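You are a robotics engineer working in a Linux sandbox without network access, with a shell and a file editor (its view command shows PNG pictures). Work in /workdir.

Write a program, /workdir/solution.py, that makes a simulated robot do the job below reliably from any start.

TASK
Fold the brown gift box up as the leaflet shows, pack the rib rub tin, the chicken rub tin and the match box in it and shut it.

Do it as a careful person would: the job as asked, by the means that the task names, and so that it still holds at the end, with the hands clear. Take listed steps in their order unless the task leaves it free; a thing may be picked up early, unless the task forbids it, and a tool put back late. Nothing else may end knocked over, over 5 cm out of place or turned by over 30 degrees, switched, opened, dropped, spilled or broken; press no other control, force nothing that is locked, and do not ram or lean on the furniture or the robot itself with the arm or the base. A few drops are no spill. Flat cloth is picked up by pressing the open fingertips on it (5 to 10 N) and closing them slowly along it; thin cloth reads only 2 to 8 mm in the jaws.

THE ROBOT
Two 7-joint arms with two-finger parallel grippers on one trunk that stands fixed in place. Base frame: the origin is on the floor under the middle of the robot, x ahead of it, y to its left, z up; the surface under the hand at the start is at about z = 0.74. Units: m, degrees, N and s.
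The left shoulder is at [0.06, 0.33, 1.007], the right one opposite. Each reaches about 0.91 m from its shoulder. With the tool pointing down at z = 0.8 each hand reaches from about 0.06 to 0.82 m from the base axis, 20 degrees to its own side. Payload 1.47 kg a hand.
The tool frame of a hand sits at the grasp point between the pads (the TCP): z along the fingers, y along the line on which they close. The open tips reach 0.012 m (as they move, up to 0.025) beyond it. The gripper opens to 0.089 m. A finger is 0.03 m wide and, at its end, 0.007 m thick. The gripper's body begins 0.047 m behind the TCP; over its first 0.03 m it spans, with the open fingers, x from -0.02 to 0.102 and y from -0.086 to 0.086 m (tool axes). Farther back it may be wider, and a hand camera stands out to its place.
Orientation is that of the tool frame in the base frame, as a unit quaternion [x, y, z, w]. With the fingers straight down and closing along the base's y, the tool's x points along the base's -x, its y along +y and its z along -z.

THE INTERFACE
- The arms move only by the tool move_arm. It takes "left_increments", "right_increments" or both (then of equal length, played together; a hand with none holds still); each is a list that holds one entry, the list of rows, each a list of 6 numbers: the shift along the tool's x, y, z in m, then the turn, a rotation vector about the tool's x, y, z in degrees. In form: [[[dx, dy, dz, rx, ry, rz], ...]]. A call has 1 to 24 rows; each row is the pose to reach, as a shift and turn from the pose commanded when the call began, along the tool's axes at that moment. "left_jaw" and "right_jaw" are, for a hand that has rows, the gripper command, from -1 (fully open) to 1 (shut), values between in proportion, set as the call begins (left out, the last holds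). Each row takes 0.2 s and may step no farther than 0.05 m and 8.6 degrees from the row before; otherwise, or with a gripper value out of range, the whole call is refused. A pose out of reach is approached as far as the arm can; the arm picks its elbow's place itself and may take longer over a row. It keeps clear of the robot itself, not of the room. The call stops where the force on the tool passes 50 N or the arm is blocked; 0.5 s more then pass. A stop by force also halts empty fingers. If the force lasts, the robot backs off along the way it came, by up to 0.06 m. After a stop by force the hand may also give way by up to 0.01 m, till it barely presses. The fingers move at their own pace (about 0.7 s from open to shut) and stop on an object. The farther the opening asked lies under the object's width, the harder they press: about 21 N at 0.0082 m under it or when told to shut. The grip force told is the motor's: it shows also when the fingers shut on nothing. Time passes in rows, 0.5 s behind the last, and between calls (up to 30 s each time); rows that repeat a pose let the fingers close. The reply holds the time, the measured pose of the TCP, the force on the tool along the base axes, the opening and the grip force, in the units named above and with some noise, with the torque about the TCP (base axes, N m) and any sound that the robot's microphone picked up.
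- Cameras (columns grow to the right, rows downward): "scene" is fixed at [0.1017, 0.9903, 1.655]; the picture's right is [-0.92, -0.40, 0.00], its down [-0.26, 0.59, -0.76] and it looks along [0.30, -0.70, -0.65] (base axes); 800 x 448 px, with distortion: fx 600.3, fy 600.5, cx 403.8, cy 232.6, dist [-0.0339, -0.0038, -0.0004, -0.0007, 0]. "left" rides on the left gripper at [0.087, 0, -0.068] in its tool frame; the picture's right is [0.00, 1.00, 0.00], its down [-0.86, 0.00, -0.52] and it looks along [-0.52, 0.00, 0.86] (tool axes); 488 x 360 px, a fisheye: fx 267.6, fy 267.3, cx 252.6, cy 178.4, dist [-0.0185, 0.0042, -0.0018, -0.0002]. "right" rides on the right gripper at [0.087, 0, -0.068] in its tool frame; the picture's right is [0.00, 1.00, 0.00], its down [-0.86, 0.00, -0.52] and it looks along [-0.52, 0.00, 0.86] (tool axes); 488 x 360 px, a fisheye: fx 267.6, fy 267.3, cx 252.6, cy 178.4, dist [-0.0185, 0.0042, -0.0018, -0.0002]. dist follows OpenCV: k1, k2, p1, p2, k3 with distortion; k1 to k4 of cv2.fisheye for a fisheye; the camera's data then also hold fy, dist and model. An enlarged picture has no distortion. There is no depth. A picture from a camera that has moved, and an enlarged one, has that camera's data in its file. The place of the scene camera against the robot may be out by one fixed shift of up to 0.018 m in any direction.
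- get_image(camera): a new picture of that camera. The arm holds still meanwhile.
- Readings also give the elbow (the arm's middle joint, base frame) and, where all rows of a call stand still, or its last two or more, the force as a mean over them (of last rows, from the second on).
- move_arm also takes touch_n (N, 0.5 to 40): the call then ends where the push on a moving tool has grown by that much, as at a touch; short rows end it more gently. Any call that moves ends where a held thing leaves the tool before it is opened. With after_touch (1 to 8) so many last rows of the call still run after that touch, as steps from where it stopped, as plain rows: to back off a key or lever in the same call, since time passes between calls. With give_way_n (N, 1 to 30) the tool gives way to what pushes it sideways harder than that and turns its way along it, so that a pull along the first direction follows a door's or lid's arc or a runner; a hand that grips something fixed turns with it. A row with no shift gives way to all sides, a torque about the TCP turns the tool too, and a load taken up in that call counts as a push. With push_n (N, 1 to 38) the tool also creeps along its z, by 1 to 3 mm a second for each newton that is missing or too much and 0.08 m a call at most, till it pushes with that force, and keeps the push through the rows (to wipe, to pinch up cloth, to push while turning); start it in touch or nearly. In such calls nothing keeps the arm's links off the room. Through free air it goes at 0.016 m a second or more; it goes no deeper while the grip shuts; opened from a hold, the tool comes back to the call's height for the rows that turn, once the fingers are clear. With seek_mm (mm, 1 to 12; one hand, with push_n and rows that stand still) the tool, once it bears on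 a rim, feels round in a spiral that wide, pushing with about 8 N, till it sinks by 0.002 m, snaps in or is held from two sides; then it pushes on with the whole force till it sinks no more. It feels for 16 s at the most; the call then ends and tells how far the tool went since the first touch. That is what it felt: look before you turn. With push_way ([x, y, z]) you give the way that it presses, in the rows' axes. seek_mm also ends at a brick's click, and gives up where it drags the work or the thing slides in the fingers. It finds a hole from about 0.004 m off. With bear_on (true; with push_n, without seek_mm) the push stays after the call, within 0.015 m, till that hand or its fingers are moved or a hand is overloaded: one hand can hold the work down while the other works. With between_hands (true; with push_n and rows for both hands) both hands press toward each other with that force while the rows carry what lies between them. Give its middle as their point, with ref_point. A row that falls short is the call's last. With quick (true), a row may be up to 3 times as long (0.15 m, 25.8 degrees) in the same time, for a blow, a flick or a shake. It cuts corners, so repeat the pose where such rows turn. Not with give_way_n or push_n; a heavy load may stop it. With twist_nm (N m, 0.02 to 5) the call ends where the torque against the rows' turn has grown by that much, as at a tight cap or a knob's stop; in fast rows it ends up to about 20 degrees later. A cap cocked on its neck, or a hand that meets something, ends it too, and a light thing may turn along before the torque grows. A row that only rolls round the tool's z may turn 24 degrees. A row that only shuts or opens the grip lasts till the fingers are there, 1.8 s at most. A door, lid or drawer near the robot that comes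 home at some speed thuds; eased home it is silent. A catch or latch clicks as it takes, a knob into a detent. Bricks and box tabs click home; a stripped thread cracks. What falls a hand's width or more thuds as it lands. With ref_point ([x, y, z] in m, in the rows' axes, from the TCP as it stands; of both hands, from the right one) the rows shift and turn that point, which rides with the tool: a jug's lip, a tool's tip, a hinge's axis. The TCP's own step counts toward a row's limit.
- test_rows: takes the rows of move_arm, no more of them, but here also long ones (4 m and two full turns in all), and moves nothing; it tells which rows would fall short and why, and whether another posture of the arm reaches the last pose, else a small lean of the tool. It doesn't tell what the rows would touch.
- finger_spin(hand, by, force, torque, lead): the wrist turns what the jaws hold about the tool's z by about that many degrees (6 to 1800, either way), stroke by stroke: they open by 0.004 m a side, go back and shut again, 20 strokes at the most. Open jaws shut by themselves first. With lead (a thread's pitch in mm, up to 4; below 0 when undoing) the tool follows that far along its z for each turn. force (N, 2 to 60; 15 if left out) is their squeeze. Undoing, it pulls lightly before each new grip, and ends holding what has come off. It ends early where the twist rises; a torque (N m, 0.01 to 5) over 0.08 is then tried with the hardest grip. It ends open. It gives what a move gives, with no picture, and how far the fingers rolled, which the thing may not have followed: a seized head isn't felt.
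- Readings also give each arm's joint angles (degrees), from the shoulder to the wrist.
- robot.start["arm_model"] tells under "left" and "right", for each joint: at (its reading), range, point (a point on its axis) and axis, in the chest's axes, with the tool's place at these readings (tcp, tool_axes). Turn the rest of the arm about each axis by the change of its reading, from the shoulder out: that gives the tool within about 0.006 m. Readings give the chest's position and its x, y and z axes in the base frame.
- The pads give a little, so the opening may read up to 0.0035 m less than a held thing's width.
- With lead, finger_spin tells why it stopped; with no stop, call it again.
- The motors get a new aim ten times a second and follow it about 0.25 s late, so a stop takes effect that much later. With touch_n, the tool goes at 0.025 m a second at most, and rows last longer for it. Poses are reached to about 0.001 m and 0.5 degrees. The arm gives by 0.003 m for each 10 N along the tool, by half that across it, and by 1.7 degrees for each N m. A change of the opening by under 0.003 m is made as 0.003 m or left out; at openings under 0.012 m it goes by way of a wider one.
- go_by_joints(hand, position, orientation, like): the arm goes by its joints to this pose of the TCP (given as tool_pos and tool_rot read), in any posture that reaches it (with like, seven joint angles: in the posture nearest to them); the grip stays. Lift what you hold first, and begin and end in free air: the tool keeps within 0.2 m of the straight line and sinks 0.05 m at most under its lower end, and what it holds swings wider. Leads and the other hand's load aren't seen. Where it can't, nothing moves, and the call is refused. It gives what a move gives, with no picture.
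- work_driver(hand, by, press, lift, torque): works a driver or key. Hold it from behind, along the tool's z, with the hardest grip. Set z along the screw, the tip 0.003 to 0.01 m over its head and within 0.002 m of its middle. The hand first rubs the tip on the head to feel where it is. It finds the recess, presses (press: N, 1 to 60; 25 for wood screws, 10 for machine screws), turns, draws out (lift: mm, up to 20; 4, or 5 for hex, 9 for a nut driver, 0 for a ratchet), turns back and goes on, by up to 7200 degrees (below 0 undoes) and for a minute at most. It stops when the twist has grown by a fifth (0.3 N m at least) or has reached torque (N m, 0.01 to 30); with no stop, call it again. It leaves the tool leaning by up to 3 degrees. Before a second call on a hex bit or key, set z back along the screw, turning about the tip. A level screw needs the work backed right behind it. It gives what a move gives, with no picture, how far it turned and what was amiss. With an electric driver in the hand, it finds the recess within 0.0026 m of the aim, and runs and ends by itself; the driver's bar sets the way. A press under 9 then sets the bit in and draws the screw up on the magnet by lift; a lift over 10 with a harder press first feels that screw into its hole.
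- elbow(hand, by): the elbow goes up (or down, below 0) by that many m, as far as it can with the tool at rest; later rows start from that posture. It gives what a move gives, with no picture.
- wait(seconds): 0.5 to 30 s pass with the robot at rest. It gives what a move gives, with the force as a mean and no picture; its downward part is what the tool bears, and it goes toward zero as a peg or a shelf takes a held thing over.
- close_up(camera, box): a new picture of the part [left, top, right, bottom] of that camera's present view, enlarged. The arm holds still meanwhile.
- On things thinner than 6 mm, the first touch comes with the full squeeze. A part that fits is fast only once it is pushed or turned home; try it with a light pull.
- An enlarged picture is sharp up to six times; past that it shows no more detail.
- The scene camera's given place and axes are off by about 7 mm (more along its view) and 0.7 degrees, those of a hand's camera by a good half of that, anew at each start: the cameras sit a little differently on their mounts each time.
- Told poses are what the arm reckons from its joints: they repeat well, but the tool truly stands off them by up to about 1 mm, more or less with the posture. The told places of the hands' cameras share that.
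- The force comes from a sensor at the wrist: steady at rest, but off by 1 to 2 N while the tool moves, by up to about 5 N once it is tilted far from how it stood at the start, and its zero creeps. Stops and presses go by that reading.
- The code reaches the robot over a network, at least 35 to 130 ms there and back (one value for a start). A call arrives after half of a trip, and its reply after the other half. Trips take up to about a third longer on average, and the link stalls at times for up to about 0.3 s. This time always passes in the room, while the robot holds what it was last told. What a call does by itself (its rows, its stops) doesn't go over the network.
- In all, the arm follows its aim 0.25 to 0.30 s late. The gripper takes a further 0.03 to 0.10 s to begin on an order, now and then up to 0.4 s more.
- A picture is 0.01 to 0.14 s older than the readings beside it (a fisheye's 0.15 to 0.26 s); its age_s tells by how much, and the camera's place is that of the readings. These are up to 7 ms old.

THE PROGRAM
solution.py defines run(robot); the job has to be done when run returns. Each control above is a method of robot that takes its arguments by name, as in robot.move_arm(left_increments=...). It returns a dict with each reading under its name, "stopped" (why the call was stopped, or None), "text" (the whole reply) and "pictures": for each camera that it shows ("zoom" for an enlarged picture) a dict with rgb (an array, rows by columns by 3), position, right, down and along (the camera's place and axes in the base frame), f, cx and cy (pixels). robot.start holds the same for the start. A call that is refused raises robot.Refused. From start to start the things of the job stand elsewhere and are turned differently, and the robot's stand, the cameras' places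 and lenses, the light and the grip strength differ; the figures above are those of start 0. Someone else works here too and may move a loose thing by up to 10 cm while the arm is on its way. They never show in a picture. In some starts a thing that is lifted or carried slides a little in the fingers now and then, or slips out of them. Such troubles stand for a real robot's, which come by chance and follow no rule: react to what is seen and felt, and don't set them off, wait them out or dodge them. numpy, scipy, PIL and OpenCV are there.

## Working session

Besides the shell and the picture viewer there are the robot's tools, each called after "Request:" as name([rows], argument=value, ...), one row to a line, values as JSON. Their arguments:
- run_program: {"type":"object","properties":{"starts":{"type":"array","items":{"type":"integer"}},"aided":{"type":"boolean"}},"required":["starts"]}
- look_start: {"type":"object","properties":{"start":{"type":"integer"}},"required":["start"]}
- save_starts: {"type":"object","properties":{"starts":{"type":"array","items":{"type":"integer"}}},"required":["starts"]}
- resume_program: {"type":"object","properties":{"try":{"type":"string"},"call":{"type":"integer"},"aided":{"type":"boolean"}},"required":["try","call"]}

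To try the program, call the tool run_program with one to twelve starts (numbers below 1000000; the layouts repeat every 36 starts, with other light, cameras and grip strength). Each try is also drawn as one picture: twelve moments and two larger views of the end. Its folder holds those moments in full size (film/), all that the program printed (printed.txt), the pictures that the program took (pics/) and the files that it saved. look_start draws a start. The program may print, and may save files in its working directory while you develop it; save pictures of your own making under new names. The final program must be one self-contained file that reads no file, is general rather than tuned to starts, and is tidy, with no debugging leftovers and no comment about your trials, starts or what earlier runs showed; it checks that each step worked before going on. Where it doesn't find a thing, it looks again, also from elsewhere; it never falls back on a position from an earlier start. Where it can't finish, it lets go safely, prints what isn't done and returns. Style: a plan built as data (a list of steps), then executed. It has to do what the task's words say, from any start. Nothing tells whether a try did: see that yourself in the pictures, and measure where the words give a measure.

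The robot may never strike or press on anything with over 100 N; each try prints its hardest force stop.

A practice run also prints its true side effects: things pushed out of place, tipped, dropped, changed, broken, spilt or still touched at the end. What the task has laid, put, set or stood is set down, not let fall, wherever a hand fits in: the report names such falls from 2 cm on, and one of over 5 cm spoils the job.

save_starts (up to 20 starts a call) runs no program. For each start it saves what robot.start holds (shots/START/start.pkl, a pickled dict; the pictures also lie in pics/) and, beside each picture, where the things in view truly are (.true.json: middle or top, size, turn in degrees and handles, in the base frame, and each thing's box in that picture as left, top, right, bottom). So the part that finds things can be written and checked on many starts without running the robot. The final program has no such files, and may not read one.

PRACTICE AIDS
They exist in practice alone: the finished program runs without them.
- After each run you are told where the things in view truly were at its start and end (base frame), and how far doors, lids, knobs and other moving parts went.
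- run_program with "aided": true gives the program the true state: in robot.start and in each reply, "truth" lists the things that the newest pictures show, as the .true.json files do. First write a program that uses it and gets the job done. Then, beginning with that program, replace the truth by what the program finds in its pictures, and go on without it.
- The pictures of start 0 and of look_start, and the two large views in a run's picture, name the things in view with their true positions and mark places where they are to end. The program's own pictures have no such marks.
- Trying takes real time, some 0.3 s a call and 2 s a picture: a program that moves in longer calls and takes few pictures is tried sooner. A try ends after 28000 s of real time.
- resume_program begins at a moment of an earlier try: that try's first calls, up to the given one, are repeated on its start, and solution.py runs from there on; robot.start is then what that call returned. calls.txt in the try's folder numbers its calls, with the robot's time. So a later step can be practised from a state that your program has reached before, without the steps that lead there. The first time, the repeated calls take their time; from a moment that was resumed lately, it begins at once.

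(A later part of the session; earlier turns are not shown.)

```bash
cd /workdir && cat src/p5_job.py
```

```text
# ---------------------------------------------------------------- the job

SQUARE = -90  # the box's yaw when its front wall faces the robot
PINCHED = 0.0032  # the opening of jaws that are shut on the card
WALL = 0.0095  # that of jaws shut on a finished side wall
REACH = 0.67  # how far from its shoulder a hand grips from above with ease
STROKES = 16
RISING = [{'back': angle} for angle in range(0, 90, 15)]
SHUTTING = [{'lid': lid, 'flap': flap}
            for lid, flap in ((5, 55), (25, 60), (45, 65), (56, 100), (65, 60), (68, 105), (80, 55), (85, 95))]
# Edges by which the blank can be pushed round anticlockwise: the place, the way out, and what it turns about.
HANDLES = np.array([((222, -62), (0, -1), (-115, 65)), ((-222, 62), (0, 1), (115, 65)),
                    ((92, 298), (1, 0), (0, -44)), ((-167, -98), (-1, 0), (0, 235)),
                    ((160, 218), (1, 0), (-35, -64)), ((120, -136), (0, -1), (-145, 104))])
# A fingertip's way and pressure, how far the wrist stands aside of the tip, how the blank will lie meanwhile,
# and the least and the greatest x that it covers.
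Stroke = namedtuple('Stroke', 'spots force lean stations span', defaults=[None])
Load = namedtuple('Load', 'hand rest')  # a hand that carries an item, and where it could set it down


def rolling(side):
    """The ways in which a side wall may stand, from flat to rolled in."""
    stages = (0, 0, 0), (20, 0, 0), (40, 0, 0), (45, 45, 30), (50, 50, 55), (70, 55, 70), (90, 90, 90)
    return [dict(zip((f'{side} outer', f'{side} top', f'{side} inner'), stage)) for stage in stages]


def on_front(box, hand='right'):
    return box.pinch('front', SIDE[hand] * 72, -111.5, (0, 1), (-SIDE[hand], 0))


def on_wing(box):
    return box.pinch('left wing', -132, 210, (1, 0), (0, -1))


def on_flap(box, hand):
    return box.pinch('flap', SIDE[hand] * 68, 305, (-SIDE[hand], -0.47), (0, -1))


def over_side(box, hand, x, z, lean, opening=0.0):
    """The pose with the inner finger's pad ending at this place by a side wall, the hand leaning outward."""
    k = SIDE[hand]
    R = rot(box.V(0, 1, 0), k * lean) @ rot(box.V(1, 0, 0), 3) @ pointing(-UP, box.V(0, 1, 0))
    return pad(box.P(k * x, -42, z + 2.5), R, opening, box.V(-k, 0, 0))


def turning(box, angle):
    """The strokes in which a fingertip, sliding on the table, pushes the blank round by one of its edges."""
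    for place, outward, pivot in HANDLES * (np.sign(angle), 1):
        stations = [box.swung((*pivot, 0), UP, angle * t) for t in np.linspace(0, 1, 7)]
        normals = [station.V(*outward, 0) for station in stations]
        spots = [station.P(*place, 0) + normal * (np.abs(normal) @ (0.005, 0.015, 0))
                 for station, normal in zip(stations, normals)]
        span = np.percentile([station.rim()[0][:, 0] for station in stations], (0, 100))
        spots = np.array([spots[0] + normals[0] * 0.008, *spots])
        yield Stroke(spots, 3, leaning(spots), stations, span)


def dragging(box, shift):
    """The stroke in which a fingertip pressed on the blank drags it; the blank follows by half of the way.

    The wrist goes ahead of the tip as far as the arm allows, since a tip that is pushed ahead judders.
    """
    shift = shift * min(1, 0.11 / np.linalg.norm(shift))
    spots = box.P(0, 30, 0) + np.outer((-0.5, 1.5), shift)
    lean = max(np.outer(np.linspace(0.1, 0, 5), unit(shift)), key=lambda lean: min(0, ease(spots + lean) + 0.01))
    return Stroke(spots, 7, lean, [box.moved(shift * t) for t in np.linspace(0, 1, 5)])


def nearer_hand(points):
    return 'left' if np.mean(points[..., 1]) > 0 else 'right'


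def leaning(spots):
    """How far the wrist stays behind a fingertip that has to reach these spots."""
    return np.array([np.interp(spots[:, 0].max(), [0.58, 0.72], [0, -0.09]), 0, 0])


def shoulder(hand):
    return np.array([0.06, -SIDE[hand] * 0.33, 1.007])


def reach(hand, point):
    return np.linalg.norm((point - shoulder(hand))[..., :2], axis=-1)


def ease(places):
    """By how much the nearer hand's wrist, above these places, stays in reach and on its own side."""
    hand = nearer_hand(places)
    far = reach(hand, places)
    return min(far.min() - 0.31, REACH - far.max(), 0.1 - (SIDE[hand] * places[:, 1]).max())


class Job:
    """What is known of the things on the table, and all that is done with them."""

    def __init__(self, robot):
        self.arms = Arms(robot)
        self.edge = None
        self.box = BLANK
        self.items = {}
        self.held = None
        self.load = None
        self.views, self.looked = [], None

    @property
    def bench(self):
        """The box as it is now, at the place where both arms can work on it."""
        return self.box.laid((max(0.495, self.edge + 0.1), 0), SQUARE)

    # ------------------------------------------------------------ looking

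    def watch_post(self, hand):
        """Where a hand is out of the way and its camera sees the box."""
        k = SIDE[hand]
        return Pose(self.bench.P(k * 258, -20, 367), rot((1, 0, 0), k * 15) @ down(-k * 90))

    def stand_by(self, *hands):
        for hand in hands:
            if not self.arms.aim[hand].near(self.watch_post(hand), 0.005, 2):
                self.arms.go(hand, self.watch_post(hand), 'watch')

    def look_round(self):
        """Pictures in all directions from high above the table."""
        def above(hand, turn):
            return Pose(np.array([0.47, -SIDE[hand] * 0.2, TABLE + 0.34]), down(180 - SIDE[hand] * turn))

        arms = self.arms
        arms.move({hand: [Pose(above(hand, 0).p, arms.aim[hand].R)] for hand in HANDS},
                  dict.fromkeys(HANDS, WIDE), free=True)
        for hand in HANDS:
            arms.go(hand, above(hand, 0), 'survey')
        views = arms.views()
        for turn in (0, 90, 180):
            arms.move({hand: [above(hand, turn + 22.5 * i) for i in range(1, 5)] for hand in HANDS}, turn=23)
            views += arms.views()
        return views

    def survey(self):
        views = self.look_round()
        found = fit(views, find_blank(views, find_edge(views)), 'card', calibrate=True)
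        require(found.sound(300), 'the flat box is not in view')
        self.box, self.edge = found.thing, find_edge(views)
        for name in ITEMS:
            self.items[name] = find_item(views, name, GRID[..., 0] > self.edge)
            require(self.items[name], f'the {name} is not in view')

    def pictures(self):
        """Pictures from both hands: new ones, unless nothing has happened since the last."""
        if self.looked is not self.arms.reply:
            self.views = self.arms.views()
            self.looked = self.arms.reply
        return self.views

    def look(self, *ways):
        """Finds the box anew; `ways` are other ways in which it may be folded by now."""
        found = find_box(self.pictures(), self.box, ways, self.edge)
        require(found, 'the box is not in view')
        self.box = found
        return found

    def search_box(self, ways):
        """With both hands free: finds the box, from other places too if need be."""
        found = find_box(self.pictures(), self.box, ways, self.edge)
        if not found:
            found = find_box(self.look_round(), self.box, ways, self.edge)
            self.stand_by(*HANDS)
        require(found, 'the box is not in view')
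        self.box = found

    def confirm_fold(self, plate, angle):
        """Checks by looking that a plate has left the place where it stood unfolded."""
        self.box = self.box.bent({plate: angle})
        folded = self.look()
        if left_behind(self.pictures(), folded.bent({plate: 0}), folded, self.edge):
            self.box = folded.bent({plate: 0})
            raise Failed(f'the {plate} did not fold')

    # ------------------------------------------------------------ holding and letting go

    def draw_back(self, *hands):
        """Lets go with these hands and takes them away."""
        arms = self.arms
        away = {hand: arms.aim[hand].back(0.08) for hand in hands if arms.aim[hand].p[2] < TABLE + 0.3}
        jaws = {hand: arms.opening(hand) + 0.028 for hand in away if 0.001 < arms.opening(hand) < 0.08}
        if jaws:
            arms.grip(jaws)
        aside = {hand: -SIDE[hand] * np.clip(0.25 + SIDE[hand] * pose.p[1], 0, 0.15) for hand, pose in away.items()}
        if away:
            arms.move({hand: [pose, pose.shifted([0, aside[hand], 0.06])] for hand, pose in away.items()}, free=True)
        self.stand_by(*hands)

    def carried(self, hand, box):
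        """The pose of a hand that holds the box, if the box is to lie like this."""
        turn, (p, R) = box.R @ self.box.R.T, self.arms.aim[hand]
        return Pose(box.c + turn @ (p - self.box.c), turn @ R)

    def strayed(self, distance, angle):
        box, bench = self.box, self.bench
        return box.angle('back') > 45 and not Pose(box.c, box.R).near(Pose(bench.c, bench.R), distance, angle)

    def slide_home(self, hand):
        """Slides the box with the hand that holds it back to its place, if it has strayed."""
        self.look()
        if self.strayed(0.012, 3):
            self.arms.move({hand: [self.carried(hand, self.bench)]}, step=0.012, turn=3)
            self.box = self.bench

    def take_hold(self, hand, pose, posture, what):
        """A hand comes from outside and above, and pinches the card; the other one then lets go."""
        arms = self.arms
        arms.go(hand, pose.back(0.11).shifted([0, -SIDE[hand] * 0.1 * abs(pose.R[2, 2]), 0.04]), posture)
        arms.move({hand: [pose.back(0.06), pose]}, {hand: 0.045}, step=0.03, free=True)
        arms.grip({hand: 0})
        arms.has(hand, PINCHED, 0.0012, what)
        self.draw_back(OTHER[hand])

    def hold_front(self, hand):
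        self.draw_back(OTHER[hand])
        self.take_hold(hand, on_front(self.look(), hand), 'front', 'the front wall')
        self.slide_home(hand)

    def hold_flap(self, hand):
        self.take_hold(hand, on_flap(self.look(), hand), 'flap', 'the tuck flap')

    def hold_ears(self, hand):
        """A hand pinches both ears of its side and presses them on the floor, which keeps both walls upright."""
        arms, k, helper = self.arms, SIDE[hand], OTHER[hand]
        self.hold(Job.hold_front, helper)
        box = self.look().bent({f'{hand} front ear': 90, f'{hand} back ear': 90})
        R = rot(box.V(1, 0, 0), 1) @ pointing(-UP, box.V(0, -1, 0))

        def on_ear(wall, along):
            return tip(box.bent(back=wall).P(k * (104.8 + along), 70.6, on=f'{hand} back ear'), R, PINCHED)

        def front(wall):
            return on_front(box.bent(front=wall), helper)

        # The back wall is set upright by its ear alone first, so that the two ears come close enough together.
        lean = min(box.angle('back'), 86)
        first = on_ear(lean, 52)
        arms.go(hand, first.shifted(box.V(k * 0.01, -0.02, 0.15)), 'ears')
        arms.move({hand: [first.shifted(UP * 0.07), first]}, {hand: 0.055}, step=0.03, free=True)
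        arms.grip({hand: 0})
        arms.has(hand, PINCHED, 0.0012, 'the back ear')
        arms.move({hand: [on_ear(a, 52) for a in [*steps(lean, 90, 4), 90, 90]]})
        arms.move({hand: [on_ear(90, 52)] * 3 + [on_ear(80, 66.5)], helper: [front(80)]}, {hand: 0.04}, step=0.008)
        arms.grip({hand: 0})
        arms.has(hand, PINCHED, 0.0012, 'the ears')
        arms.move({hand: [on_ear(a, 66.5) for a in (83, 86, 88, 90)], helper: [front(a) for a in (83, 86, 88, 90)]})
        last = on_ear(90, 66.5)
        arms.move({hand: [last.shifted(-UP * 0.008)] * 3 + [last] * 2})
        self.box = box.bent(front=90, back=90)
        self.draw_back(helper)
        box = self.look()
        require(min(box.angle('front'), box.angle('back')) > 83, 'the walls did not come upright')

    def hold_side(self, hand):
        """A hand pinches a finished side wall."""
        arms = self.arms
        if arms.aim[hand].p[2] > TABLE + 0.1:
            box = self.look()
            arms.go(hand, over_side(box, hand, 110, 150, 0, 0.04), 'side')
            arms.move({hand: [over_side(box, hand, 85, 110, 0, 0.04), over_side(box, hand, 85, 40, 0, 0.04)]},
                      {hand: 0.04}, step=0.02, free=True)
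        arms.move({hand: [over_side(self.box, hand, 100, 40, 0, WALL)] * 3}, {hand: 0})
        arms.has(hand, WALL, 0.002, 'the side wall')
        self.draw_back(OTHER[hand])
        self.slide_home(hand)

    def stand_free(self, *ways):
        """Both hands let go and stand by, and the box is at its place."""
        self.draw_back(*HANDS)
        self.search_box(ways)
        if self.strayed(0.035, 8) and self.box.angle('lid') < 20:
            self.hold_front('right')
            self.draw_back('right')

    def hold(self, how, *details):
        """Sees to it that the box is held in this way."""
        if self.held != (how, *details):
            how(self, *details)
            self.held = (how, *details)

    def recover(self, ways):
        """After a mishap: what is still carried is set down, and the hands let go."""
        if self.load and self.load.hand in self.arms.holding:
            self.put_back(*self.load)
        self.load = self.held = None
        self.arms.holding.clear()
        if self.edge is not None:
            self.stand_free(*ways)

    # ------------------------------------------------------------ bringing the blank to the table's edge

    def leeway(self, spots, span):
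        """By how much a finger stays on the table and in reach, and the blank between the robot and the leaflet."""
        x = spots[:, 0] - self.edge
        return min(x.min() - 0.025, 0.45 - x.max(), ease(spots + leaning(spots)),
                   span[0] - max(0.145, self.edge - 0.13), self.edge + 0.51 - span[1])

    def best_turn(self, box, goal):
        """The stroke that turns the blank on best, or the drag that has to come before it."""
        turn, options = wrap(goal.yaw - box.yaw), []
        for angle in {np.clip(turn, -limit, limit) for limit in (15, 30, 50)}:
            wanted = goal.P(0, 55) if angle == turn else np.array([max(self.edge + 0.16, 0.425), 0.02, TABLE])
            for stroke, (x, y) in product(turning(box, angle), product(np.linspace(-0.12, 0.12, 9).round(3), repeat=2)):
                shift = np.array([x, y, 0])
                if self.leeway(stroke.spots + shift, stroke.span + x) > 0.008 * shift.any():
                    astray = np.linalg.norm(stroke.stations[-1].P(0, 55) + shift - wanted) + np.hypot(x, y)
                    options.append((abs(angle) / 25 - 0.6 * shift.any() - astray / 0.15, shift, stroke))
        require(options, 'there is no room to turn the blank')
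        _, shift, stroke = max(options, key=lambda option: option[0])
        return dragging(box, shift) if shift.any() else stroke

    def next_stroke(self, box):
        """The stroke that comes next on the blank's way; None once its front wall sticks out over the table's edge."""
< truncated lines 319-515 >
...self.items[name].c - shoulder(hand)) * (1, 1, 0))
        R = pointing(outward * sin(30) - UP * cos(30), -outward)

        def on_top(height):
            return on_corner(self.items[name].c + UP * (ITEMS[name].height / 1000 + height) + outward * 0.025, R)

        arms.go(hand, on_top(0.12), 'reach')
        if self.see_item(hand, name):
            pull = -outward * (reach(hand, self.items[name].c) - REACH + 0.05)
            arms.move({hand: [on_top(0.035), on_top(0.006)]}, {hand: 0}, step=0.025, free=True)
            arms.press(hand, [arms.aim[hand]] * 10, 7)
            arms.move({hand: [arms.aim[hand].shifted(pull)]}, step=0.007)
            arms.move({hand: [arms.aim[hand].shifted(UP * 0.13)]}, step=0.03, free=True)
            self.items[name] = self.items[name].moved(pull * 0.8)
        if not self.see_item(hand, name):
            self.search_item(name)

    def reach_for(self, name):
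        """Brings the nearer hand over an item and makes sure that it lies there; gives that hand."""
        for _ in range(6):
            place = self.items[name].c
            hand = nearer_hand(place)
            if reach(hand, place) > REACH:
                self.pull_nearer(name, hand)
                continue
            self.arms.go(hand, self.grasp(name, hand).shifted(UP * 0.13), 'pick')
            if not self.see_item(hand, name):
                self.search_item(name)
            elif np.linalg.norm(self.items[name].c - place) < 0.03:
                return hand
        raise Failed(f'the {name} cannot be reached')

    def take(self, name):
        """Shuts a hand on an item; gives that hand."""
        arms, width = self.arms, ITEMS[name].width / 1000
        hand = self.reach_for(name)
        pose = self.grasp(name, hand)
        if pose.gap(arms.aim[hand])[1] > 90:
            arms.go(hand, pose.shifted(UP * 0.13), 'pick')
        arms.move({hand: [pose.shifted(UP * 0.1), pose.shifted(UP * 0.025)]}, {hand: width + 0.026}, free=True)
        require(not arms.move({hand: [pose]}, touch_n=6), f'a finger came down on the {name}')
        arms.grip({hand: 0})
        arms.has(hand, width, 0.004, f'the {name}')
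        self.load = Load(hand, pose)
        return hand

    def set_down(self, hand, pose):
        """Lowers what a hand holds till it rests, and opens the jaws just enough."""
        arms = self.arms
        arms.move({hand: [pose.shifted(-UP * 0.005)]}, step=0.006, touch_n=4)
        require(arms.pose(hand).p[2] < pose.p[2] + 0.018, 'something is in the way')
        self.load = None
        arms.move({hand: [arms.aim[hand]]}, {hand: arms.opening(hand) + 0.006}, free=True)
        arms.move({hand: [pose.shifted(UP * 0.022)]}, free=True)

    def put_back(self, hand, pose):
        """Takes what a hand holds high over everything to a place on the table and sets it down."""
        aim, high = self.arms.aim[hand], pose.shifted(UP * 0.11)
        with suppress(Failed):
            self.arms.move({hand: [aim.shifted(UP * (high.p[2] - aim.p[2]))]})
        self.arms.move({hand: [high.shifted((aim.p[0] - high.p[0], 0, 0)), high]})
        self.set_down(hand, pose)

    def room_needed(self):
        """The cells of the table that the blank sweeps on its way, and that the hands need beside it."""
        box, stations = self.box, [self.bench.moved((0, y, 0)) for y in (-0.055, 0.055)]
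        for _ in range(STROKES):
            if stroke := self.next_stroke(box):
                stations += stroke.stations[1:] + [block(30, 30, 1).laid(stroke.spots[0], 0)]
                box = stroke.stations[-1]
        stations += [box.laid((box.c + self.bench.c) / 2, SQUARE), block(600, 90, 1).laid(self.bench.P(0, 95), SQUARE)]
        return np.any([footprint(station, 0.02) for station in stations], axis=0)

    def make_room(self):
        """Sets aside the items that lie where the blank has to pass."""
        needed = self.room_needed()
        for name in sorted(ITEMS, key=lambda name: -abs(self.items[name].c[1])):
            if (footprint(self.items[name]) & needed).any():
                spot = self.free_spot(name, needed)
                if np.linalg.norm(spot - self.items[name].c) > 0.02:
                    self.set_aside(name, spot)

    def free_spot(self, name, needed):
        """The place within the nearer hand's reach where an item is least in the way."""
        place = self.items[name].c
        hand = nearer_hand(place)
        x, y, far = GRID[..., 0] - self.edge, -SIDE[hand] * GRID[..., 1], reach(hand, GRID)
        free = (x > 0.085) & (x < 0.36) & (y > 0.1) & (y < 0.52) & (far > 0.28) & (far < REACH - 0.05)
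        for other in set(ITEMS) - {name}:
            free &= clearance(footprint(self.items[other])) > 0.085
        require(free.any(), f'there is no free place for the {name}')
        merit = np.minimum(clearance(needed), 0.105) - 0.2 * np.linalg.norm(GRID - place, axis=-1)
        return GRID[free][merit[free].argmax()]

    def set_aside(self, name, spot):
        arms, hand = self.arms, self.take(name)
        shift = spot - self.items[name].c
        grasp, goal = arms.aim[hand], arms.aim[hand].shifted(shift)
        arms.move({hand: [grasp.shifted(UP * 0.035), goal.shifted(UP * 0.035), goal.shifted(UP * 0.015)]})
        self.set_down(hand, goal)
        self.items[name] = self.items[name].moved(shift)
        arms.move({hand: [goal.shifted(UP * 0.15)]})

    def in_box(self, x, y, z, opening=0.0):
        """The pose with the fingertips at this place and the jaws closing along the box."""
        return tip(self.box.P(x, y, z), pointing(-UP, self.box.V(0, -1, 0)) @ rot((0, 1, 0), -3), opening)

    def put_in(self, name, place):
        """Carries an item low over the table to the box, looks how it sits in the jaws, and sets it down inside."""
        arms, width = self.arms, ITEMS[name].width / 1000
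        hand = self.take(name)
        k, grasp = SIDE[hand], arms.aim[hand]
        lifted, (clear, beside) = grasp.shifted(UP * 0.03), (self.in_box(k * x, -8, 36, width) for x in (335, 215))
        out = lifted.shifted((0, -k * max(0, k * (lifted.p[1] - clear.p[1])), 0))
        turn = k * (k * (bearing(beside.R) - bearing(grasp.R)) % 360 - 35)
        way = [Pose(out.p + (clear.p - out.p) * t, rot(UP, turn * t) @ grasp.R) for t in np.linspace(0, 1, 5)]
        arms.move({hand: [lifted, *way, beside]})
        self.load = Load(hand, Pose(grasp.p, way[-1].R))
        self.items[name] = item = self.items[name].carried(grasp, arms.aim[hand])

        self.look()
        seen = fit_item([view for view in self.pictures() if view.hand == hand], item)
        ahead = ((seen.thing if seen.sound(12) else item).c - arms.aim[hand].p) @ arms.aim[hand].R[:, 0] * 1000
        require(-32 < ahead < 4, f'the {name} has slid in the jaws')
        arms.move({hand: [beside.shifted(UP * 0.065), self.in_box(place, 4 + ahead, 101, width)]})
        self.set_down(hand, self.in_box(place, 4 + ahead, 9, width))
        return hand

    def push_along(self, hand, name, place, end):
        """The shut fingers push an item in the box from one place toward an end wall."""
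        way = np.sign(end)
        behind = way * (ITEMS[name].width / 2 + 12.3)
        first, last = place - behind - way * 5, end - behind
        self.arms.move({hand: [self.in_box(first, 1, 30)] * 2}, {hand: 0})
        require(not self.arms.move({hand: [self.in_box(first, 1, 6)]}, touch_n=6), f'a finger came down on the {name}')
        self.arms.move({hand: [self.in_box(last, 1, 6), self.in_box(last - way * 4, 1, 20)]}, step=0.01)

    def pack(self, name, place, end):
        """Sets an item down in the box at `place`, where the gripper fits in, and pushes it along to `end`."""
        arms = self.arms
        seen = find_packed(self.pictures(), name, self.look())
        if seen is None:
            hand, x = self.put_in(name, place), place
        else:
            hand, x = 'left' if end < 0 else 'right', seen[0]
            arms.go(hand, self.in_box(0, -8, 140), 'ears')
        if end != place and (end - x) * np.sign(end) > 5:
            self.push_along(hand, name, x, end)
        arms.move({hand: [arms.aim[hand].shifted(UP * 0.09), self.in_box(SIDE[hand] * 150, -8, 140)]})
        self.stand_by(hand)
        seen = find_packed(self.pictures(), name, self.look())
        require(seen is not None, f'the {name} is not in the box')
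        require(end == place or (end - seen[0]) * np.sign(end) < 8, f'the {name} is not at its end of the box')

    # ------------------------------------------------------------ shutting

    def crease_flap(self):
        arms, box = self.arms, self.box
        self.box = box.bent(flap=58)
        arms.move({'left': [on_flap(box.bent(flap=a), 'left') for a in steps(box.angle('flap'), 122, 8)]})
        arms.move({'left': [on_flap(box.bent(flap=a), 'left') for a in steps(122, 58, 8)]})

    def fold_wing(self, hand):
        """A finger pushes a wing round and the jaws squeeze it flat on the lid; it springs back to a right angle."""
        arms, box, k, wing = self.arms, self.look(), SIDE[hand], f'{hand} wing'
        R = pointing(box.V(-k, 0, 0, 'lid'), box.V(0, -1, 0, 'lid'))

        def behind(angle, gap=0):
            point = box.bent({wing: angle}).P(k * 139, 208, -3.2 * abs(cos(angle)) - gap, wing)
            return pad(point, R, 0.085, box.V(0, 0, 1, 'lid'), 0.0032)

        start, flat = behind(0, 14), tip(box.P(k * 62, 208, CARD, 'lid'), R, 0.006)
        arms.go(hand, start.back(0.11).shifted(box.V(0, -0.05, 0.03)), 'lid')
        arms.move({hand: [start.back(0.04), start]}, {hand: 0.085}, free=True)
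        arms.move({hand: list(map(behind, np.linspace(0, 125, 10)))})
        arms.move({hand: [flat] * 4}, {hand: 0.012})
        arms.move({hand: [flat] * 3 + [behind(a, 3) for a in (120, 105, 90, 75)] + [behind(75, 3).back(0.07)]},
                  {hand: 0.085}, free=True)
        self.draw_back(hand)
        self.confirm_fold(wing, 88)

    def tuck(self):
        """The left hand leads the lid down and its flap in behind the front wall; the right one backs the box."""
        arms, box = self.arms, self.look()
        R, front = pointing(-UP, box.V(-1, 0, 0)), box.V(0, -1, 0)

        def behind(lid, flap, along, gap=0):
            bent = box.bent(lid=lid, flap=flap)
            gap += 3.2 * abs(R[:, 1] @ bent.V(0, 0, 1, 'flap'))
            return pad(bent.P(-15, 269 + along, -gap, 'flap'), R, 0.085, front, 0.0032)

        stop = tip(box.P(-15, 83, 62), pointing(box.V(-0.7, -0.45, -0.55), box.V(0, 1, 0)))
        first = box.angle('lid'), box.angle('flap'), 36
        arms.go('right', stop.shifted(box.V(0.12, 0.03, 0.05)), 'backstop')
        arms.move({'right': [stop.shifted(box.V(0, 0.015, 0)), stop]}, {'right': 0}, free=True)
        arms.go('left', behind(*first, 25).shifted(box.V(-0.1, 0, 0.04)), 'tuck')
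        arms.move({'left': [behind(*first, 25)]}, {'left': 0.085})
        stages = (25, 85), (45, 108), (58, 118)
        keys = [first] + [(max(lid, first[0]), flap, 36) for lid, flap in stages if flap > first[1]]
        arms.move({'left': [behind(*key) for key in tween(keys, [5] * 3)]})
        # The front finger now keeps the flap inside, while the rear one pushes the lid down.
        pressing = (-47, 96), (-48, 89), (-53, 86), (-62, 84), (-73, 82), (-73, 79)
        arms.move({'left': [pad(box.P(-15, y, z), R, 0.085, front) for y, z in pressing]}, step=0.004)
        arms.move({'left': [arms.aim['left'].shifted(box.V(0, -0.008, z)) for z in (0.012, 0.1)],
                   'right': [stop.shifted(box.V(0, 0.02, 0)), stop.shifted(box.V(0.14, 0.03, 0.06))]},
                  {'left': WIDE}, free=True)
        self.stand_by(*HANDS)
        self.box = box.bent(lid=75, flap=100)
        box = self.look(*SHUTTING)
        require(box.angle('lid') > 63 and box.angle('flap') > 80, 'the flap did not go in')

    def press_lid(self):
        arms, box = self.arms, self.look()

        def at(z):
            return tip(box.P(0, -48, z), pointing(-UP, box.V(-1, 0, 0)))

        arms.go('left', at(180), 'tuck')
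        arms.move({'left': [at(150)] * 3 + [at(135)]}, {'left': 0})
        arms.move({'left': [at(73.5)]}, step=0.005, touch_n=18)
        short = arms.pose('left').p[2] - at(76).p[2]
        self.draw_back('left')
        self.box = box.bent(lid=90, flap=90)
        require(short < 0.004, 'something keeps the lid up')
        require(self.look(*SHUTTING).angle('lid') > 80, 'the lid did not stay shut')


# A step: what it does, by which action, how the box is held for it, and how the box may be folded if it fails.
Step = namedtuple('Step', 'what action details hold ways', defaults=((), None, ()))
FREE = (Job.stand_free,)

PLAN = [
    Step('find the box and the things to pack', Job.survey),
    Step("bring the blank to the table's edge", Job.bring_to_edge),
    Step('raise the front wall', Job.raise_front),
    Step('raise the back wall', Job.raise_back, hold=(Job.hold_front, 'right'), ways=RISING),
    Step('fold the left back ear in', Job.fold_ear, ('left', 'back'), (Job.hold_front, 'right')),
    Step('fold the left front ear in', Job.fold_ear, ('left', 'front'), (Job.hold_front, 'right')),
    Step('fold the right back ear in', Job.fold_ear, ('right', 'back'), (Job.hold_front, 'left')),
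    Step('fold the right front ear in', Job.fold_ear, ('right', 'front'), (Job.hold_front, 'left')),
    Step('roll the left side wall in', Job.roll_side, ('left',), (Job.hold_ears, 'right'), rolling('left')),
    Step('roll the right side wall in', Job.roll_side, ('right',), (Job.hold_side, 'left'), rolling('right')),
    Step('pack the match box', Job.pack, ('match box', -30, -66), FREE),
    Step('pack the rib rub tin', Job.pack, ('rib rub tin', 26, 62), FREE),
    Step('pack the chicken rub tin', Job.pack, ('chicken rub tin', -4, -4), FREE),
    Step('crease the tuck flap', Job.crease_flap, hold=(Job.hold_flap, 'left')),
    Step("fold the lid's right wing", Job.fold_wing, ('right',), (Job.hold_flap, 'left')),
    Step("fold the lid's left wing", Job.fold_wing, ('left',), (Job.hold_flap, 'right')),
    Step('tuck the flap in', Job.tuck, hold=FREE, ways=SHUTTING),
    Step('press the lid shut', Job.press_lid),
]
TRIES = 6


def carry_out(job, step):
    """Does one step, anew if it goes wrong; gives whether it is done."""
    for again in range(TRIES):
        try:
            if again:
                job.recover(step.ways)
            if step.hold:
                job.hold(*step.hold)
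            step.action(job, *step.details)
            return True
        except Failed as trouble:
            print(f'Could not {step.what}: {trouble}.')
    with suppress(Failed):
        job.recover(step.ways)
    return False


def run(robot):
    job = Job(robot)
    for number, step in enumerate(PLAN):
        if not carry_out(job, step):
            print('Not done:', '; '.join(left.what for left in PLAN[number:]) + '.')
            return
    print('The box is folded, packed and shut.')
```

```bash
cd /workdir && sed -n 317,517p src/p5_job.py
```

```text
    def next_stroke(self, box):
        """The stroke that comes next on the blank's way; None once its front wall sticks out over the table's edge."""
        least, most = 0.009, min(0.045, self.edge - 0.2)
        place = self.edge + 0.1395 - (least + most) / 2, np.interp(self.edge, [0.2, 0.38], [0.12, 0.06])
        goal = box.laid(place, SQUARE)
        if abs(wrap(SQUARE - box.yaw)) > 4.5:
            return self.best_turn(box, goal)
        shift = goal.P(72, -139.5) - box.P(72, -139.5)
        return dragging(box, shift) if (np.abs(shift[:2]) > ((most - least) / 2, 0.025)).any() else None

    def stroke(self, spots, force, lean):
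        arms, hand = self.arms, nearer_hand(spots + lean)
        first = on_corner(spots[0], pointing(-lean - UP * 0.22, np.array([0, -SIDE[hand], 0])))
        arms.move({hand: [first.shifted(UP * 0.06)]}, {hand: 0}, free=True)
        arms.move({hand: [first.shifted(UP * 0.007)]}, step=0.02)
        arms.press(hand, [arms.aim[hand]] * 8, force)
        require(abs(arms.pose(hand).p[2] - first.p[2] - 0.002) < 0.007, 'the finger did not come down where it should')
        arms.move({hand: [arms.aim[hand].shifted(spot - spots[0]) for spot in spots[1:]]}, step=0.007)
        arms.move({hand: [arms.aim[hand].shifted(UP * 0.04)]}, step=0.014, free=True)
        arms.move({hand: [self.watch_post(hand)]})

    def bring_to_edge(self):
        """Turns and drags the blank till its front wall sticks out over the table's edge."""
        for _ in range(STROKES):
            self.make_room()
            self.stand_by(*HANDS)
            stroke = self.next_stroke(self.look())
            if not stroke:
                return
            self.stroke(stroke.spots, stroke.force, stroke.lean)
            self.box = stroke.stations[-1]
            self.look()
        raise Failed('the blank does not follow the finger')

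    # ------------------------------------------------------------ folding

    def raise_front(self):
        """The left hand holds the floor down; the right one hooks the front wall from below and creases it."""
        arms = self.arms
        if self.box.angle('front') > 35:
            self.hold(Job.hold_front, 'right')
        else:
            self.bring_to_edge()
            self.hook_front()
        box = self.box
        nearer = np.array([min(0, 0.48 - box.c[0]), 0, -0.002])
        self.box, self.held = box.bent(front=71), (Job.hold_front, 'right')
        arms.move({'right': [on_front(box.bent(front=a)).shifted(nearer * np.clip((a - 71) / 30, 0, 1))
                             for a in [*steps(box.angle('front'), 143, 7), 143, 143, *steps(143, 71, 8)]]})
        arms.grip({'right': 0.02})
        arms.move({'right': [on_front(self.look())]}, free=True)
        arms.grip({'right': 0})
        arms.has('right', PINCHED, 0.0012, 'the front wall')

    def hook_front(self):
        arms, box, opening = self.arms, self.box, 0.058
        pinch, out = on_front(box.bent(front=68)), box.V(0, -1, 0)

        def hook(angle, depth, gap):
            rim = box.bent(front=angle).P(72, -139.5, 0, 'front')
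            return pad(rim + (pinch.R[:, 2] * depth + out * gap) / 1000, pinch.R, opening, out)

        def on_floor(z):
            return tip(box.P(-50, -5, z), rot(box.V(1, 0, 0), -10) @ pointing(-UP, box.V(0, 1, 0)), 0.08)

        arms.move({'left': [on_floor(60), on_floor(10)]}, {'left': 0.08})
        arms.bear_down('left', 20)
        below = hook(0, 13, 8)
        arms.go('right', below.shifted(box.V(0, 0.04, 0.12)), 'hook')
        arms.move({'right': [below.shifted(UP * 0.045), below]}, {'right': opening}, step=0.025)
        arms.move({'right': [hook(0, 13, 0)] * 2 + [hook(10, 13, -1.5), hook(25, 15, -1.5), pinch]}, step=0.007)
        for opening in (0.046, 0.034, 0.022, 0.012, 0):
            arms.grip({'right': opening})
        self.box = box.bent(front=68)
        self.draw_back('left')
        if arms.opening('right') < 0.001:
            self.box = box
        arms.has('right', PINCHED, 0.0012, 'the front wall')

    def raise_back(self):
        """The right hand tips the blank, so that the left one can pinch the lid's wing and bend the back wall by it."""
        arms, box, bench = self.arms, self.box, self.bench
        halfway = np.clip(0.44, self.edge + 0.09, self.edge + 0.15), box.c[1]

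        def state(tilt, back, lid, front, way):
            place = [np.interp(way, [0, 0.5, 1], [box.c[i], halfway[i], bench.c[i]]) for i in (0, 1)]
            level = box.laid(place, box.yaw + wrap(SQUARE - box.yaw) * way)
            return level.bent(front=71 + front, back=back, lid=lid).swung((0, 0, 0), (0, 1, 0), tilt).grounded()

        def lead(keys, counts):
            states = [state(*key) for key in tween(keys, counts)]
            self.box = states[-1]
            arms.move({'left': list(map(on_wing, states)), 'right': list(map(on_front, states))})

        first = max(0, box.angle('back'))
        start, upright, creased = (13 * (first < 25), first, 0, 0, 0.5), (0, 85, 0, 0, 1), (0, 143, -13, -14, 1)
        self.box = state(0, first, 0, 0, 0.5)
        arms.move({'right': [on_front(state(*key)) for key in tween([(0, first, 0, 0, 0), start], [6])]})
        wing = on_wing(state(*start))
        arms.go('left', wing.back(0.08).shifted(UP * 0.1), 'wing' if first < 45 else 'lid')
        arms.move({'left': [wing.back(0.06), wing]}, {'left': 0.05}, step=0.025)
        arms.grip({'left': 0})
        arms.has('left', PINCHED, 0.0012, "the lid's wing")
        rising = [key for key in [(11, 15, 6, 6, 0.5), (0, 50, 4, 6, 0.5)] if key[1] > first]
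        lead([start, *rising, upright], [4, 7, 8][2 - len(rising):])
        lead([upright, creased], [9])
        arms.wait(11)
        lead([creased, upright], [9])
        self.box = self.box.bent(back=76)
        self.draw_back('left')

    def fold_ear(self, hand, wall):
        """The shut fingers push an ear round till it lies flat on its wall; it springs back to a right angle."""
        arms, box, ear = self.arms, self.look(), f'{hand} {wall} ear'
        k, out = SIDE[hand], 1 if wall == 'back' else -1
        slant, swing, roll = (25, 17, 0.3) if wall == 'back' else (35, 4, 0)
        along = pointing(box.V(-k * cos(slant), -out * sin(slant), 0, wall), box.V(0, out * roll, 1, wall))

        def behind(angle, gap=0, height=24):
            R = rot(box.V(0, 1, 0, wall), -k * np.interp(angle, [90, 140], [0, swing])) @ along
            bent = box.bent({ear: angle})
            gap += np.abs(R.T @ bent.V(0, 0, 1, ear)) @ (16, 6.3, 0)
            return tip(bent.P(k * (146.8 - 8 * sin(angle)), out * (66.5 + height), -gap, ear), R)

        start, end = behind(0, 10, 38), behind(70, 4)
        arms.go(hand, start.back(0.07).shifted(UP * 0.11), f'{wall} ear')
        arms.move({hand: [start.back(0.06), start]}, {hand: 0}, free=True)
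        arms.move({hand: [behind(0, 0, 32), *map(behind, np.linspace(15, 178, 12)), behind(178)]})
        arms.move({hand: [*(behind(a, 4) for a in steps(178, 70, 18)),
                          end.back(0.07).shifted(UP * 0.05), end.back(0.09).shifted(UP * 0.1)]})
        self.stand_by(hand)
        self.confirm_fold(ear, 89)

    def raise_side(self, hand):
        """The holding hand tips the box, so that a finger gets under the side wall and can push it upright."""
        arms, box, k, holder = self.arms, self.box, SIDE[hand], OTHER[hand]
        level, half, full = (self.carried(holder, box.swung((-k * 108.2, 0, 0), (0, 1, 0), -k * tilt))
                             for tilt in (0, 5, 11))
        under = over_side(box, hand, 238, 12, 50)
        outside = under.shifted(box.V(k * 0.06, 0, 0.004))
        arms.go(hand, outside.shifted(UP * 0.13), 'side')
        arms.move({hand: [outside.shifted(UP * 0.065), outside], holder: [half, full]}, {hand: 0})
        arms.move({hand: [under]}, step=0.02)
        arc = [over_side(box, hand, 108.2 + r * cos(a) + 10 * sin(a), 1.4 + r * sin(a) - 14 * cos(a), lean)
               for a, r, lean in tween([(12, 130, 50), (92, 118, 35)], [11])]
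        arms.move({hand: [under, under, *arc], holder: [half, level]})

    def roll_side(self, hand):
        """Raises a side wall, rolls it over the ears into the box and presses its tabs into the floor's slots."""
        arms, box = self.arms, self.look()

        def finger(*place):
            return over_side(box, hand, *place)

        arms.clicks = 0
        if box.angle(f'{hand} outer') < 75:
            self.raise_side(hand)
        else:
            arms.go(hand, finger(110, 150, 20, 0.06), 'side')
        over = [(92, 120, 33), (73, 104, 30), (62, 79, 30), (64, 58, 20), (66, 45, 12)]
        arms.move({hand: [finger(*place, 0.06) for place in over]}, {hand: 0.06}, step=0.012)
        arms.move({hand: [finger(74, 36, 5, 0.04), finger(74, 8, 0, 0.04)]}, {hand: 0.04}, step=0.01)
        for opening in (0.03, 0.02):
            arms.move({hand: [finger(111 - opening * 1000, 8, 0, opening)]}, {hand: opening})
        arms.move({hand: [finger(100, 8, 0, WALL)] * 3}, {hand: 0})
        arms.has(hand, WALL, 0.002, 'the side wall')

        arms.move({hand: [finger(70, 14, 0, 0.07)]}, {hand: 0.07})
        for force in (15, 30):
            if arms.clicks < 2:
                arms.press(hand, [arms.aim[hand]] * 8, force)
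        arms.move({hand: [finger(70, 40, 0, 0.07)]}, free=True)
        self.box = box.bent(rolling(hand)[-1], **{f'{hand} {wall} ear': 90 for wall in ('front', 'back')})
        require(arms.clicks >= 2, "the side wall's tabs did not click home")

    # ------------------------------------------------------------ the things that go into the box

    def grasp(self, name, hand):
        """The pose that holds an item by its long sides."""
        item, easiest = self.items[name], SIDE[hand] * 60
        R = down(easiest + wrap(item.yaw - easiest, 180))
        return tip(item.c + R[:, 0] * 0.012 + UP * 0.006, R @ rot((0, 1, 0), -3), ITEMS[name].width / 1000)

    def see_item(self, hand, name):
        """Finds an item anew with one hand's camera; gives whether it is in view."""
        near = np.linalg.norm(GRID - self.items[name].c, axis=-1) < 0.22
        found = find_item(self.arms.views([hand]), name, near)
        self.items[name] = found or self.items[name]
        return found is not None

    def search_item(self, name):
        found = find_item(self.look_round(), name, GRID[..., 0] > self.edge)
        require(found, f'the {name} is not in view')
        self.items[name] = found
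        self.stand_by(*HANDS)

    def pull_nearer(self, name, hand):
        """Drags an item that lies too far off for a grip from above, with the fingertips on its top."""
        arms, outward = self.arms, unit((self.items[name].c - shoulder(hand)) * (1, 1, 0))
        R = pointing(outward * sin(30) - UP * cos(30), -outward)
```

```bash
cd /workdir && cat src/p4_arms.py && cat src/p1_base.py
```

```text
# ---------------------------------------------------------------- moving

# The joint angles near which an arm begins a piece of work, so that it stays within its ranges.
POSTURES = {
    'survey': (0, -20, 0, 110, 0, 70, -150),
    'watch': (0, -10, 0, 110, 20, 70, 110),
    'hook': (35, 0, 35, 150, -60, 35, 30),
    'front': (30, 0, 20, 135, -20, 35, -30),
    'wing': (-20, 30, 10, 110, 70, 80, 120),
    'back ear': (0, 34, -16, 100, 66, 92, 150),
    'front ear': (-20, 10, 10, 130, 70, 80, 0),
    'ears': (-15, 12, 42, 115, -10, 55, -145),
    'side': (0, 10, 0, 130, 50, 60, 20),
    'pick': (0, 0, 0, 120, 0, 60, -30),
    'reach': (0, 40, 0, 70, 0, 90, -150),
    'flap': (-15, 25, 10, 105, 65, 85, 10),
    'lid': (-25, 45, 22, 96, 72, 83, 46),
    'tuck': (10, 0, 10, 100, 0, 70, 120),
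    'backstop': (-20, 30, 10, 100, 70, 80, -60),
}
GIVE = 0.00045  # m by which an arm yields for each newton


def paced(start, ways, step, turn):
    """Rows, each a pose for every moving hand, that lead from the start along the ways in small steps."""
    rows, last = [], start
    for i in range(max(map(len, ways.values()))):
        goal = {hand: way[min(i, len(way) - 1)] for hand, way in ways.items()}
        gaps = np.array([last[hand].gap(goal[hand]) for hand in ways])
        count = max(1, int(np.ceil((gaps / (step, turn)).max() - 1e-3)))
        rows += [{hand: last[hand].toward(goal[hand], j / count) for hand in ways} for j in range(1, count + 1)]
        last = goal
    return rows


def increment(start, pose):
    turn = Rotation.from_matrix(start.R.T @ pose.R).as_rotvec(degrees=True)
    return (start.R.T @ (pose.p - start.p)).tolist() + turn.tolist()


class Arms:
    """Both arms, moved by poses in the room. After every call it checks that they still hold what they should."""

    def __init__(self, robot):
        self.robot, self.reply = robot, robot.start
        self.aim = {hand: self.pose(hand) for hand in HANDS}
        self.unsure = set(HANDS)
        self.holding = {}
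        self.clicks = 0
        self.mounts = {hand: np.zeros(6) for hand in HANDS}

    def pose(self, hand):
        place, turn = self.reply[f'{hand}_tool_pos'], self.reply[f'{hand}_tool_rot']
        return Pose(np.array(place, float), Rotation.from_quat(turn).as_matrix())

    def opening(self, hand):
        return self.reply[f'{hand}_opening']

    def force(self, hand):
        return np.array(self.reply.get(f'{hand}_mean force', self.reply[f'{hand}_contact_force']))

    def call(self, control, **arguments):
        try:
            self.reply = getattr(self.robot, control)(**arguments)
        except self.robot.Refused as refusal:
            raise Failed(f'the robot refused a move ({refusal})') from None
        self.clicks += self.reply['text'].count('click')
        return self.reply['stopped']

    def check_holds(self):
        for hand, width in list(self.holding.items()):
            if self.opening(hand) < width / 2:
                del self.holding[hand]
                raise Failed(f'the {hand} hand lost its hold')

    def reached(self, row, distance, angle):
        """Whether the hands stand at these poses, but for what they yield to the force on them."""
        return all(self.pose(hand).near(pose.shifted(self.force(hand) * GIVE), distance, angle)
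                   for hand, pose in row.items())

    def play(self, rows, jaws, **options):
        """One call of move_arm; gives why it was stopped, if it was."""
        for hand in rows[0]:
            options[f'{hand}_increments'] = [[increment(self.aim[hand], row[hand]) for row in rows]]
            if hand in jaws:
                options[f'{hand}_jaw'] = float(np.clip(1 - 2 * jaws[hand] / WIDE, -1, 1))
                self.holding.pop(hand, None)
        stopped = self.call('move_arm', **options)
        if not (stopped or 'push_n' in options or self.reached(rows[-1], 0.015, 6)):
            stopped = 'at the end of its reach'
        for hand, pose in rows[-1].items():
            self.aim[hand] = self.pose(hand) if stopped else pose
            if stopped or not self.reached({hand: pose}, 0.004, 2):
                self.unsure.add(hand)
        self.check_holds()
        require(not stopped or 'left the tool' in stopped or 'as was asked' in stopped, f'the arm was {stopped}')
        return stopped

    def move(self, ways, jaws=(), step=0.045, turn=8.4, free=False, **options):
        """Leads hands along lists of poses; gives whether a touch ended that. `free` ways end in free air."""
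        rows = paced(self.aim, ways, step, turn)
        for _ in range(8):
            stopped = self.play(rows[:24], jaws, **options)
            if stopped and 'as was asked' in stopped:
                return True
            rows, jaws = rows[int(stopped.split()[3]) - 1 if stopped else 24:], ()
            if not rows:
                break
            rows = paced(self.aim, {hand: [row[hand] for row in rows] for hand in ways}, step, turn)
        require(not rows, 'a move did not come to its end')
        if free:
            self.aim.update({hand: self.pose(hand) for hand in self.unsure & set(ways)})
            self.unsure -= set(ways)
        return False

    def press(self, hand, way, force, **options):
        """Leads a hand along a way while it pushes straight down."""
        downward = (self.aim[hand].R.T @ -UP).tolist()
        self.play(paced(self.aim, {hand: way}, 0.045, 8.4), (), push_n=force, push_way=downward, **options)
        sunk = self.pose(hand).p - self.force(hand) * GIVE - self.aim[hand].p
        self.aim[hand] = self.aim[hand].shifted(UP * sunk[2])
        self.unsure.add(hand)

    def bear_down(self, hand, force):
        """Presses a hand down and keeps that up, without dragging sideways at what lies under it."""
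        self.press(hand, [self.aim[hand]] * 8, force)
        eased = self.aim[hand].shifted(self.force(hand) * (1, 1, 0) * GIVE)
        self.press(hand, [eased] * 4, force, bear_on=True)

    def go(self, hand, pose, posture):
        """Brings a hand through free air to a pose, with the arm in one of the postures."""
        stopped = self.call('go_by_joints', hand=hand, position=pose.p.tolist(), like=list(POSTURES[posture]),
                            orientation=Rotation.from_matrix(pose.R).as_quat().tolist())
        self.aim[hand] = self.pose(hand) if stopped else pose
        self.unsure.discard(hand)
        require(not stopped, f'the arm was {stopped}')

    def grip(self, jaws):
        self.move({hand: [self.aim[hand]] for hand in jaws}, jaws)

    def has(self, hand, width, leeway, what):
        """Checks by the opening that the shut jaws are on the thing meant, and keeps an eye on that from now on."""
        require(abs(self.opening(hand) - width) <= leeway, f'the {hand} hand did not get hold of {what}')
        self.holding[hand] = width

    def wait(self, seconds):
        self.call('wait', seconds=seconds)

    def views(self, hands=HANDS):
        self.wait(0.5)
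        return [View(hand, self.robot.get_image(camera=hand)['pictures'][hand], self.mounts[hand]) for hand in hands]
"""Folds the gift box as its leaflet shows, packs the two tins and the match box in it and shuts it.

The work is the list PLAN at the end of this file. Places in the room are in metres in the robot's
base frame; places on the box are in millimetres in the frame of its floor; angles are in degrees.
"""
from collections import namedtuple
from contextlib import suppress
from itertools import product

import cv2
import numpy as np
from scipy.spatial.transform import Rotation

TABLE = 0.74
UP = np.array([0.0, 0.0, 1.0])
HANDS = ('left', 'right')
SIDE = {'left': -1, 'right': 1}
OTHER = {'left': 'right', 'right': 'left'}
WIDE = 0.0889


class Failed(Exception):
    """A step did not come out as it should."""


def require(condition, otherwise):
    if not condition:
        raise Failed(otherwise)


# ---------------------------------------------------------------- geometry

def sin(angle):
    return np.sin(np.radians(angle))


def cos(angle):
    return np.cos(np.radians(angle))


def wrap(angle, period=360):
    return (angle + period / 2) % period - period / 2


def unit(vector):
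    vector = np.asarray(vector, float)
    return vector / np.linalg.norm(vector)


def rot(axis, angle):
    return cv2.Rodrigues(unit(axis) * np.radians(angle))[0]


def pointing(z, x):
    """The tool's axes with the fingers along z and the camera on the side of x."""
    z = unit(z)
    x = unit(x - z * (z @ x))
    return np.column_stack([x, np.cross(z, x), z])


def down(angle):
    """Fingers straight down, the camera at this bearing from them."""
    return pointing(-UP, np.array([cos(angle), sin(angle), 0]))


def bearing(R):
    """Which way a frame's x axis points, seen from above."""
    return np.degrees(np.arctan2(R[1, 0], R[0, 0]))


def steps(first, last, size):
    return np.linspace(first, last, int(np.ceil(abs(last - first) / size)) + 1)[1:]


def tween(keys, counts):
    """Values that lead from key to key, so many of them for each stretch."""
    keys = np.array(keys, float)
    return [a + (b - a) * i / n for a, b, n in zip(keys, keys[1:], counts) for i in range(1, n + 1)]


class Pose(namedtuple('Pose', 'p R')):
    """Place and axes of a tool."""

    def shifted(self, by):
        return Pose(self.p + np.asarray(by), self.R)

    def back(self, by):
        return self.shifted(-by * self.R[:, 2])

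    def toward(self, other, share):
        turn = Rotation.from_matrix(self.R.T @ other.R).as_rotvec()
        return Pose(self.p + (other.p - self.p) * share, self.R @ cv2.Rodrigues(turn * share)[0])

    def gap(self, other):
        turn = Rotation.from_matrix(self.R.T @ other.R).magnitude()
        return np.linalg.norm(other.p - self.p), np.degrees(turn)

    def near(self, other, distance, angle):
        return np.less(self.gap(other), (distance, angle)).all()


def tip(point, R, opening=0.0, aside=0.0):
    """The pose that puts the fingertips' middle, or a spot aside of it along tool y, at a point."""
    swing = (opening / 2 - 0.009) / 0.055
    beyond = 0.055 * np.sqrt(1 - swing ** 2) - 0.0299
    return Pose(point - R @ np.array([0, aside, beyond]), R)


def on_corner(point, R):
    """The pose in which shut fingers that lean stand on their lowest corner, their middle above a point."""
    return tip(point + UP * (np.abs(R[2]) @ (0.015, 0.006, 0)), R)


def pad(point, R, opening, way, behind=0.0):
    """The pose that puts the pad's end of the finger lying toward `way` at a point."""
    return tip(point, R, opening, np.sign(R[:, 1] @ way) * (opening / 2 + behind))
```

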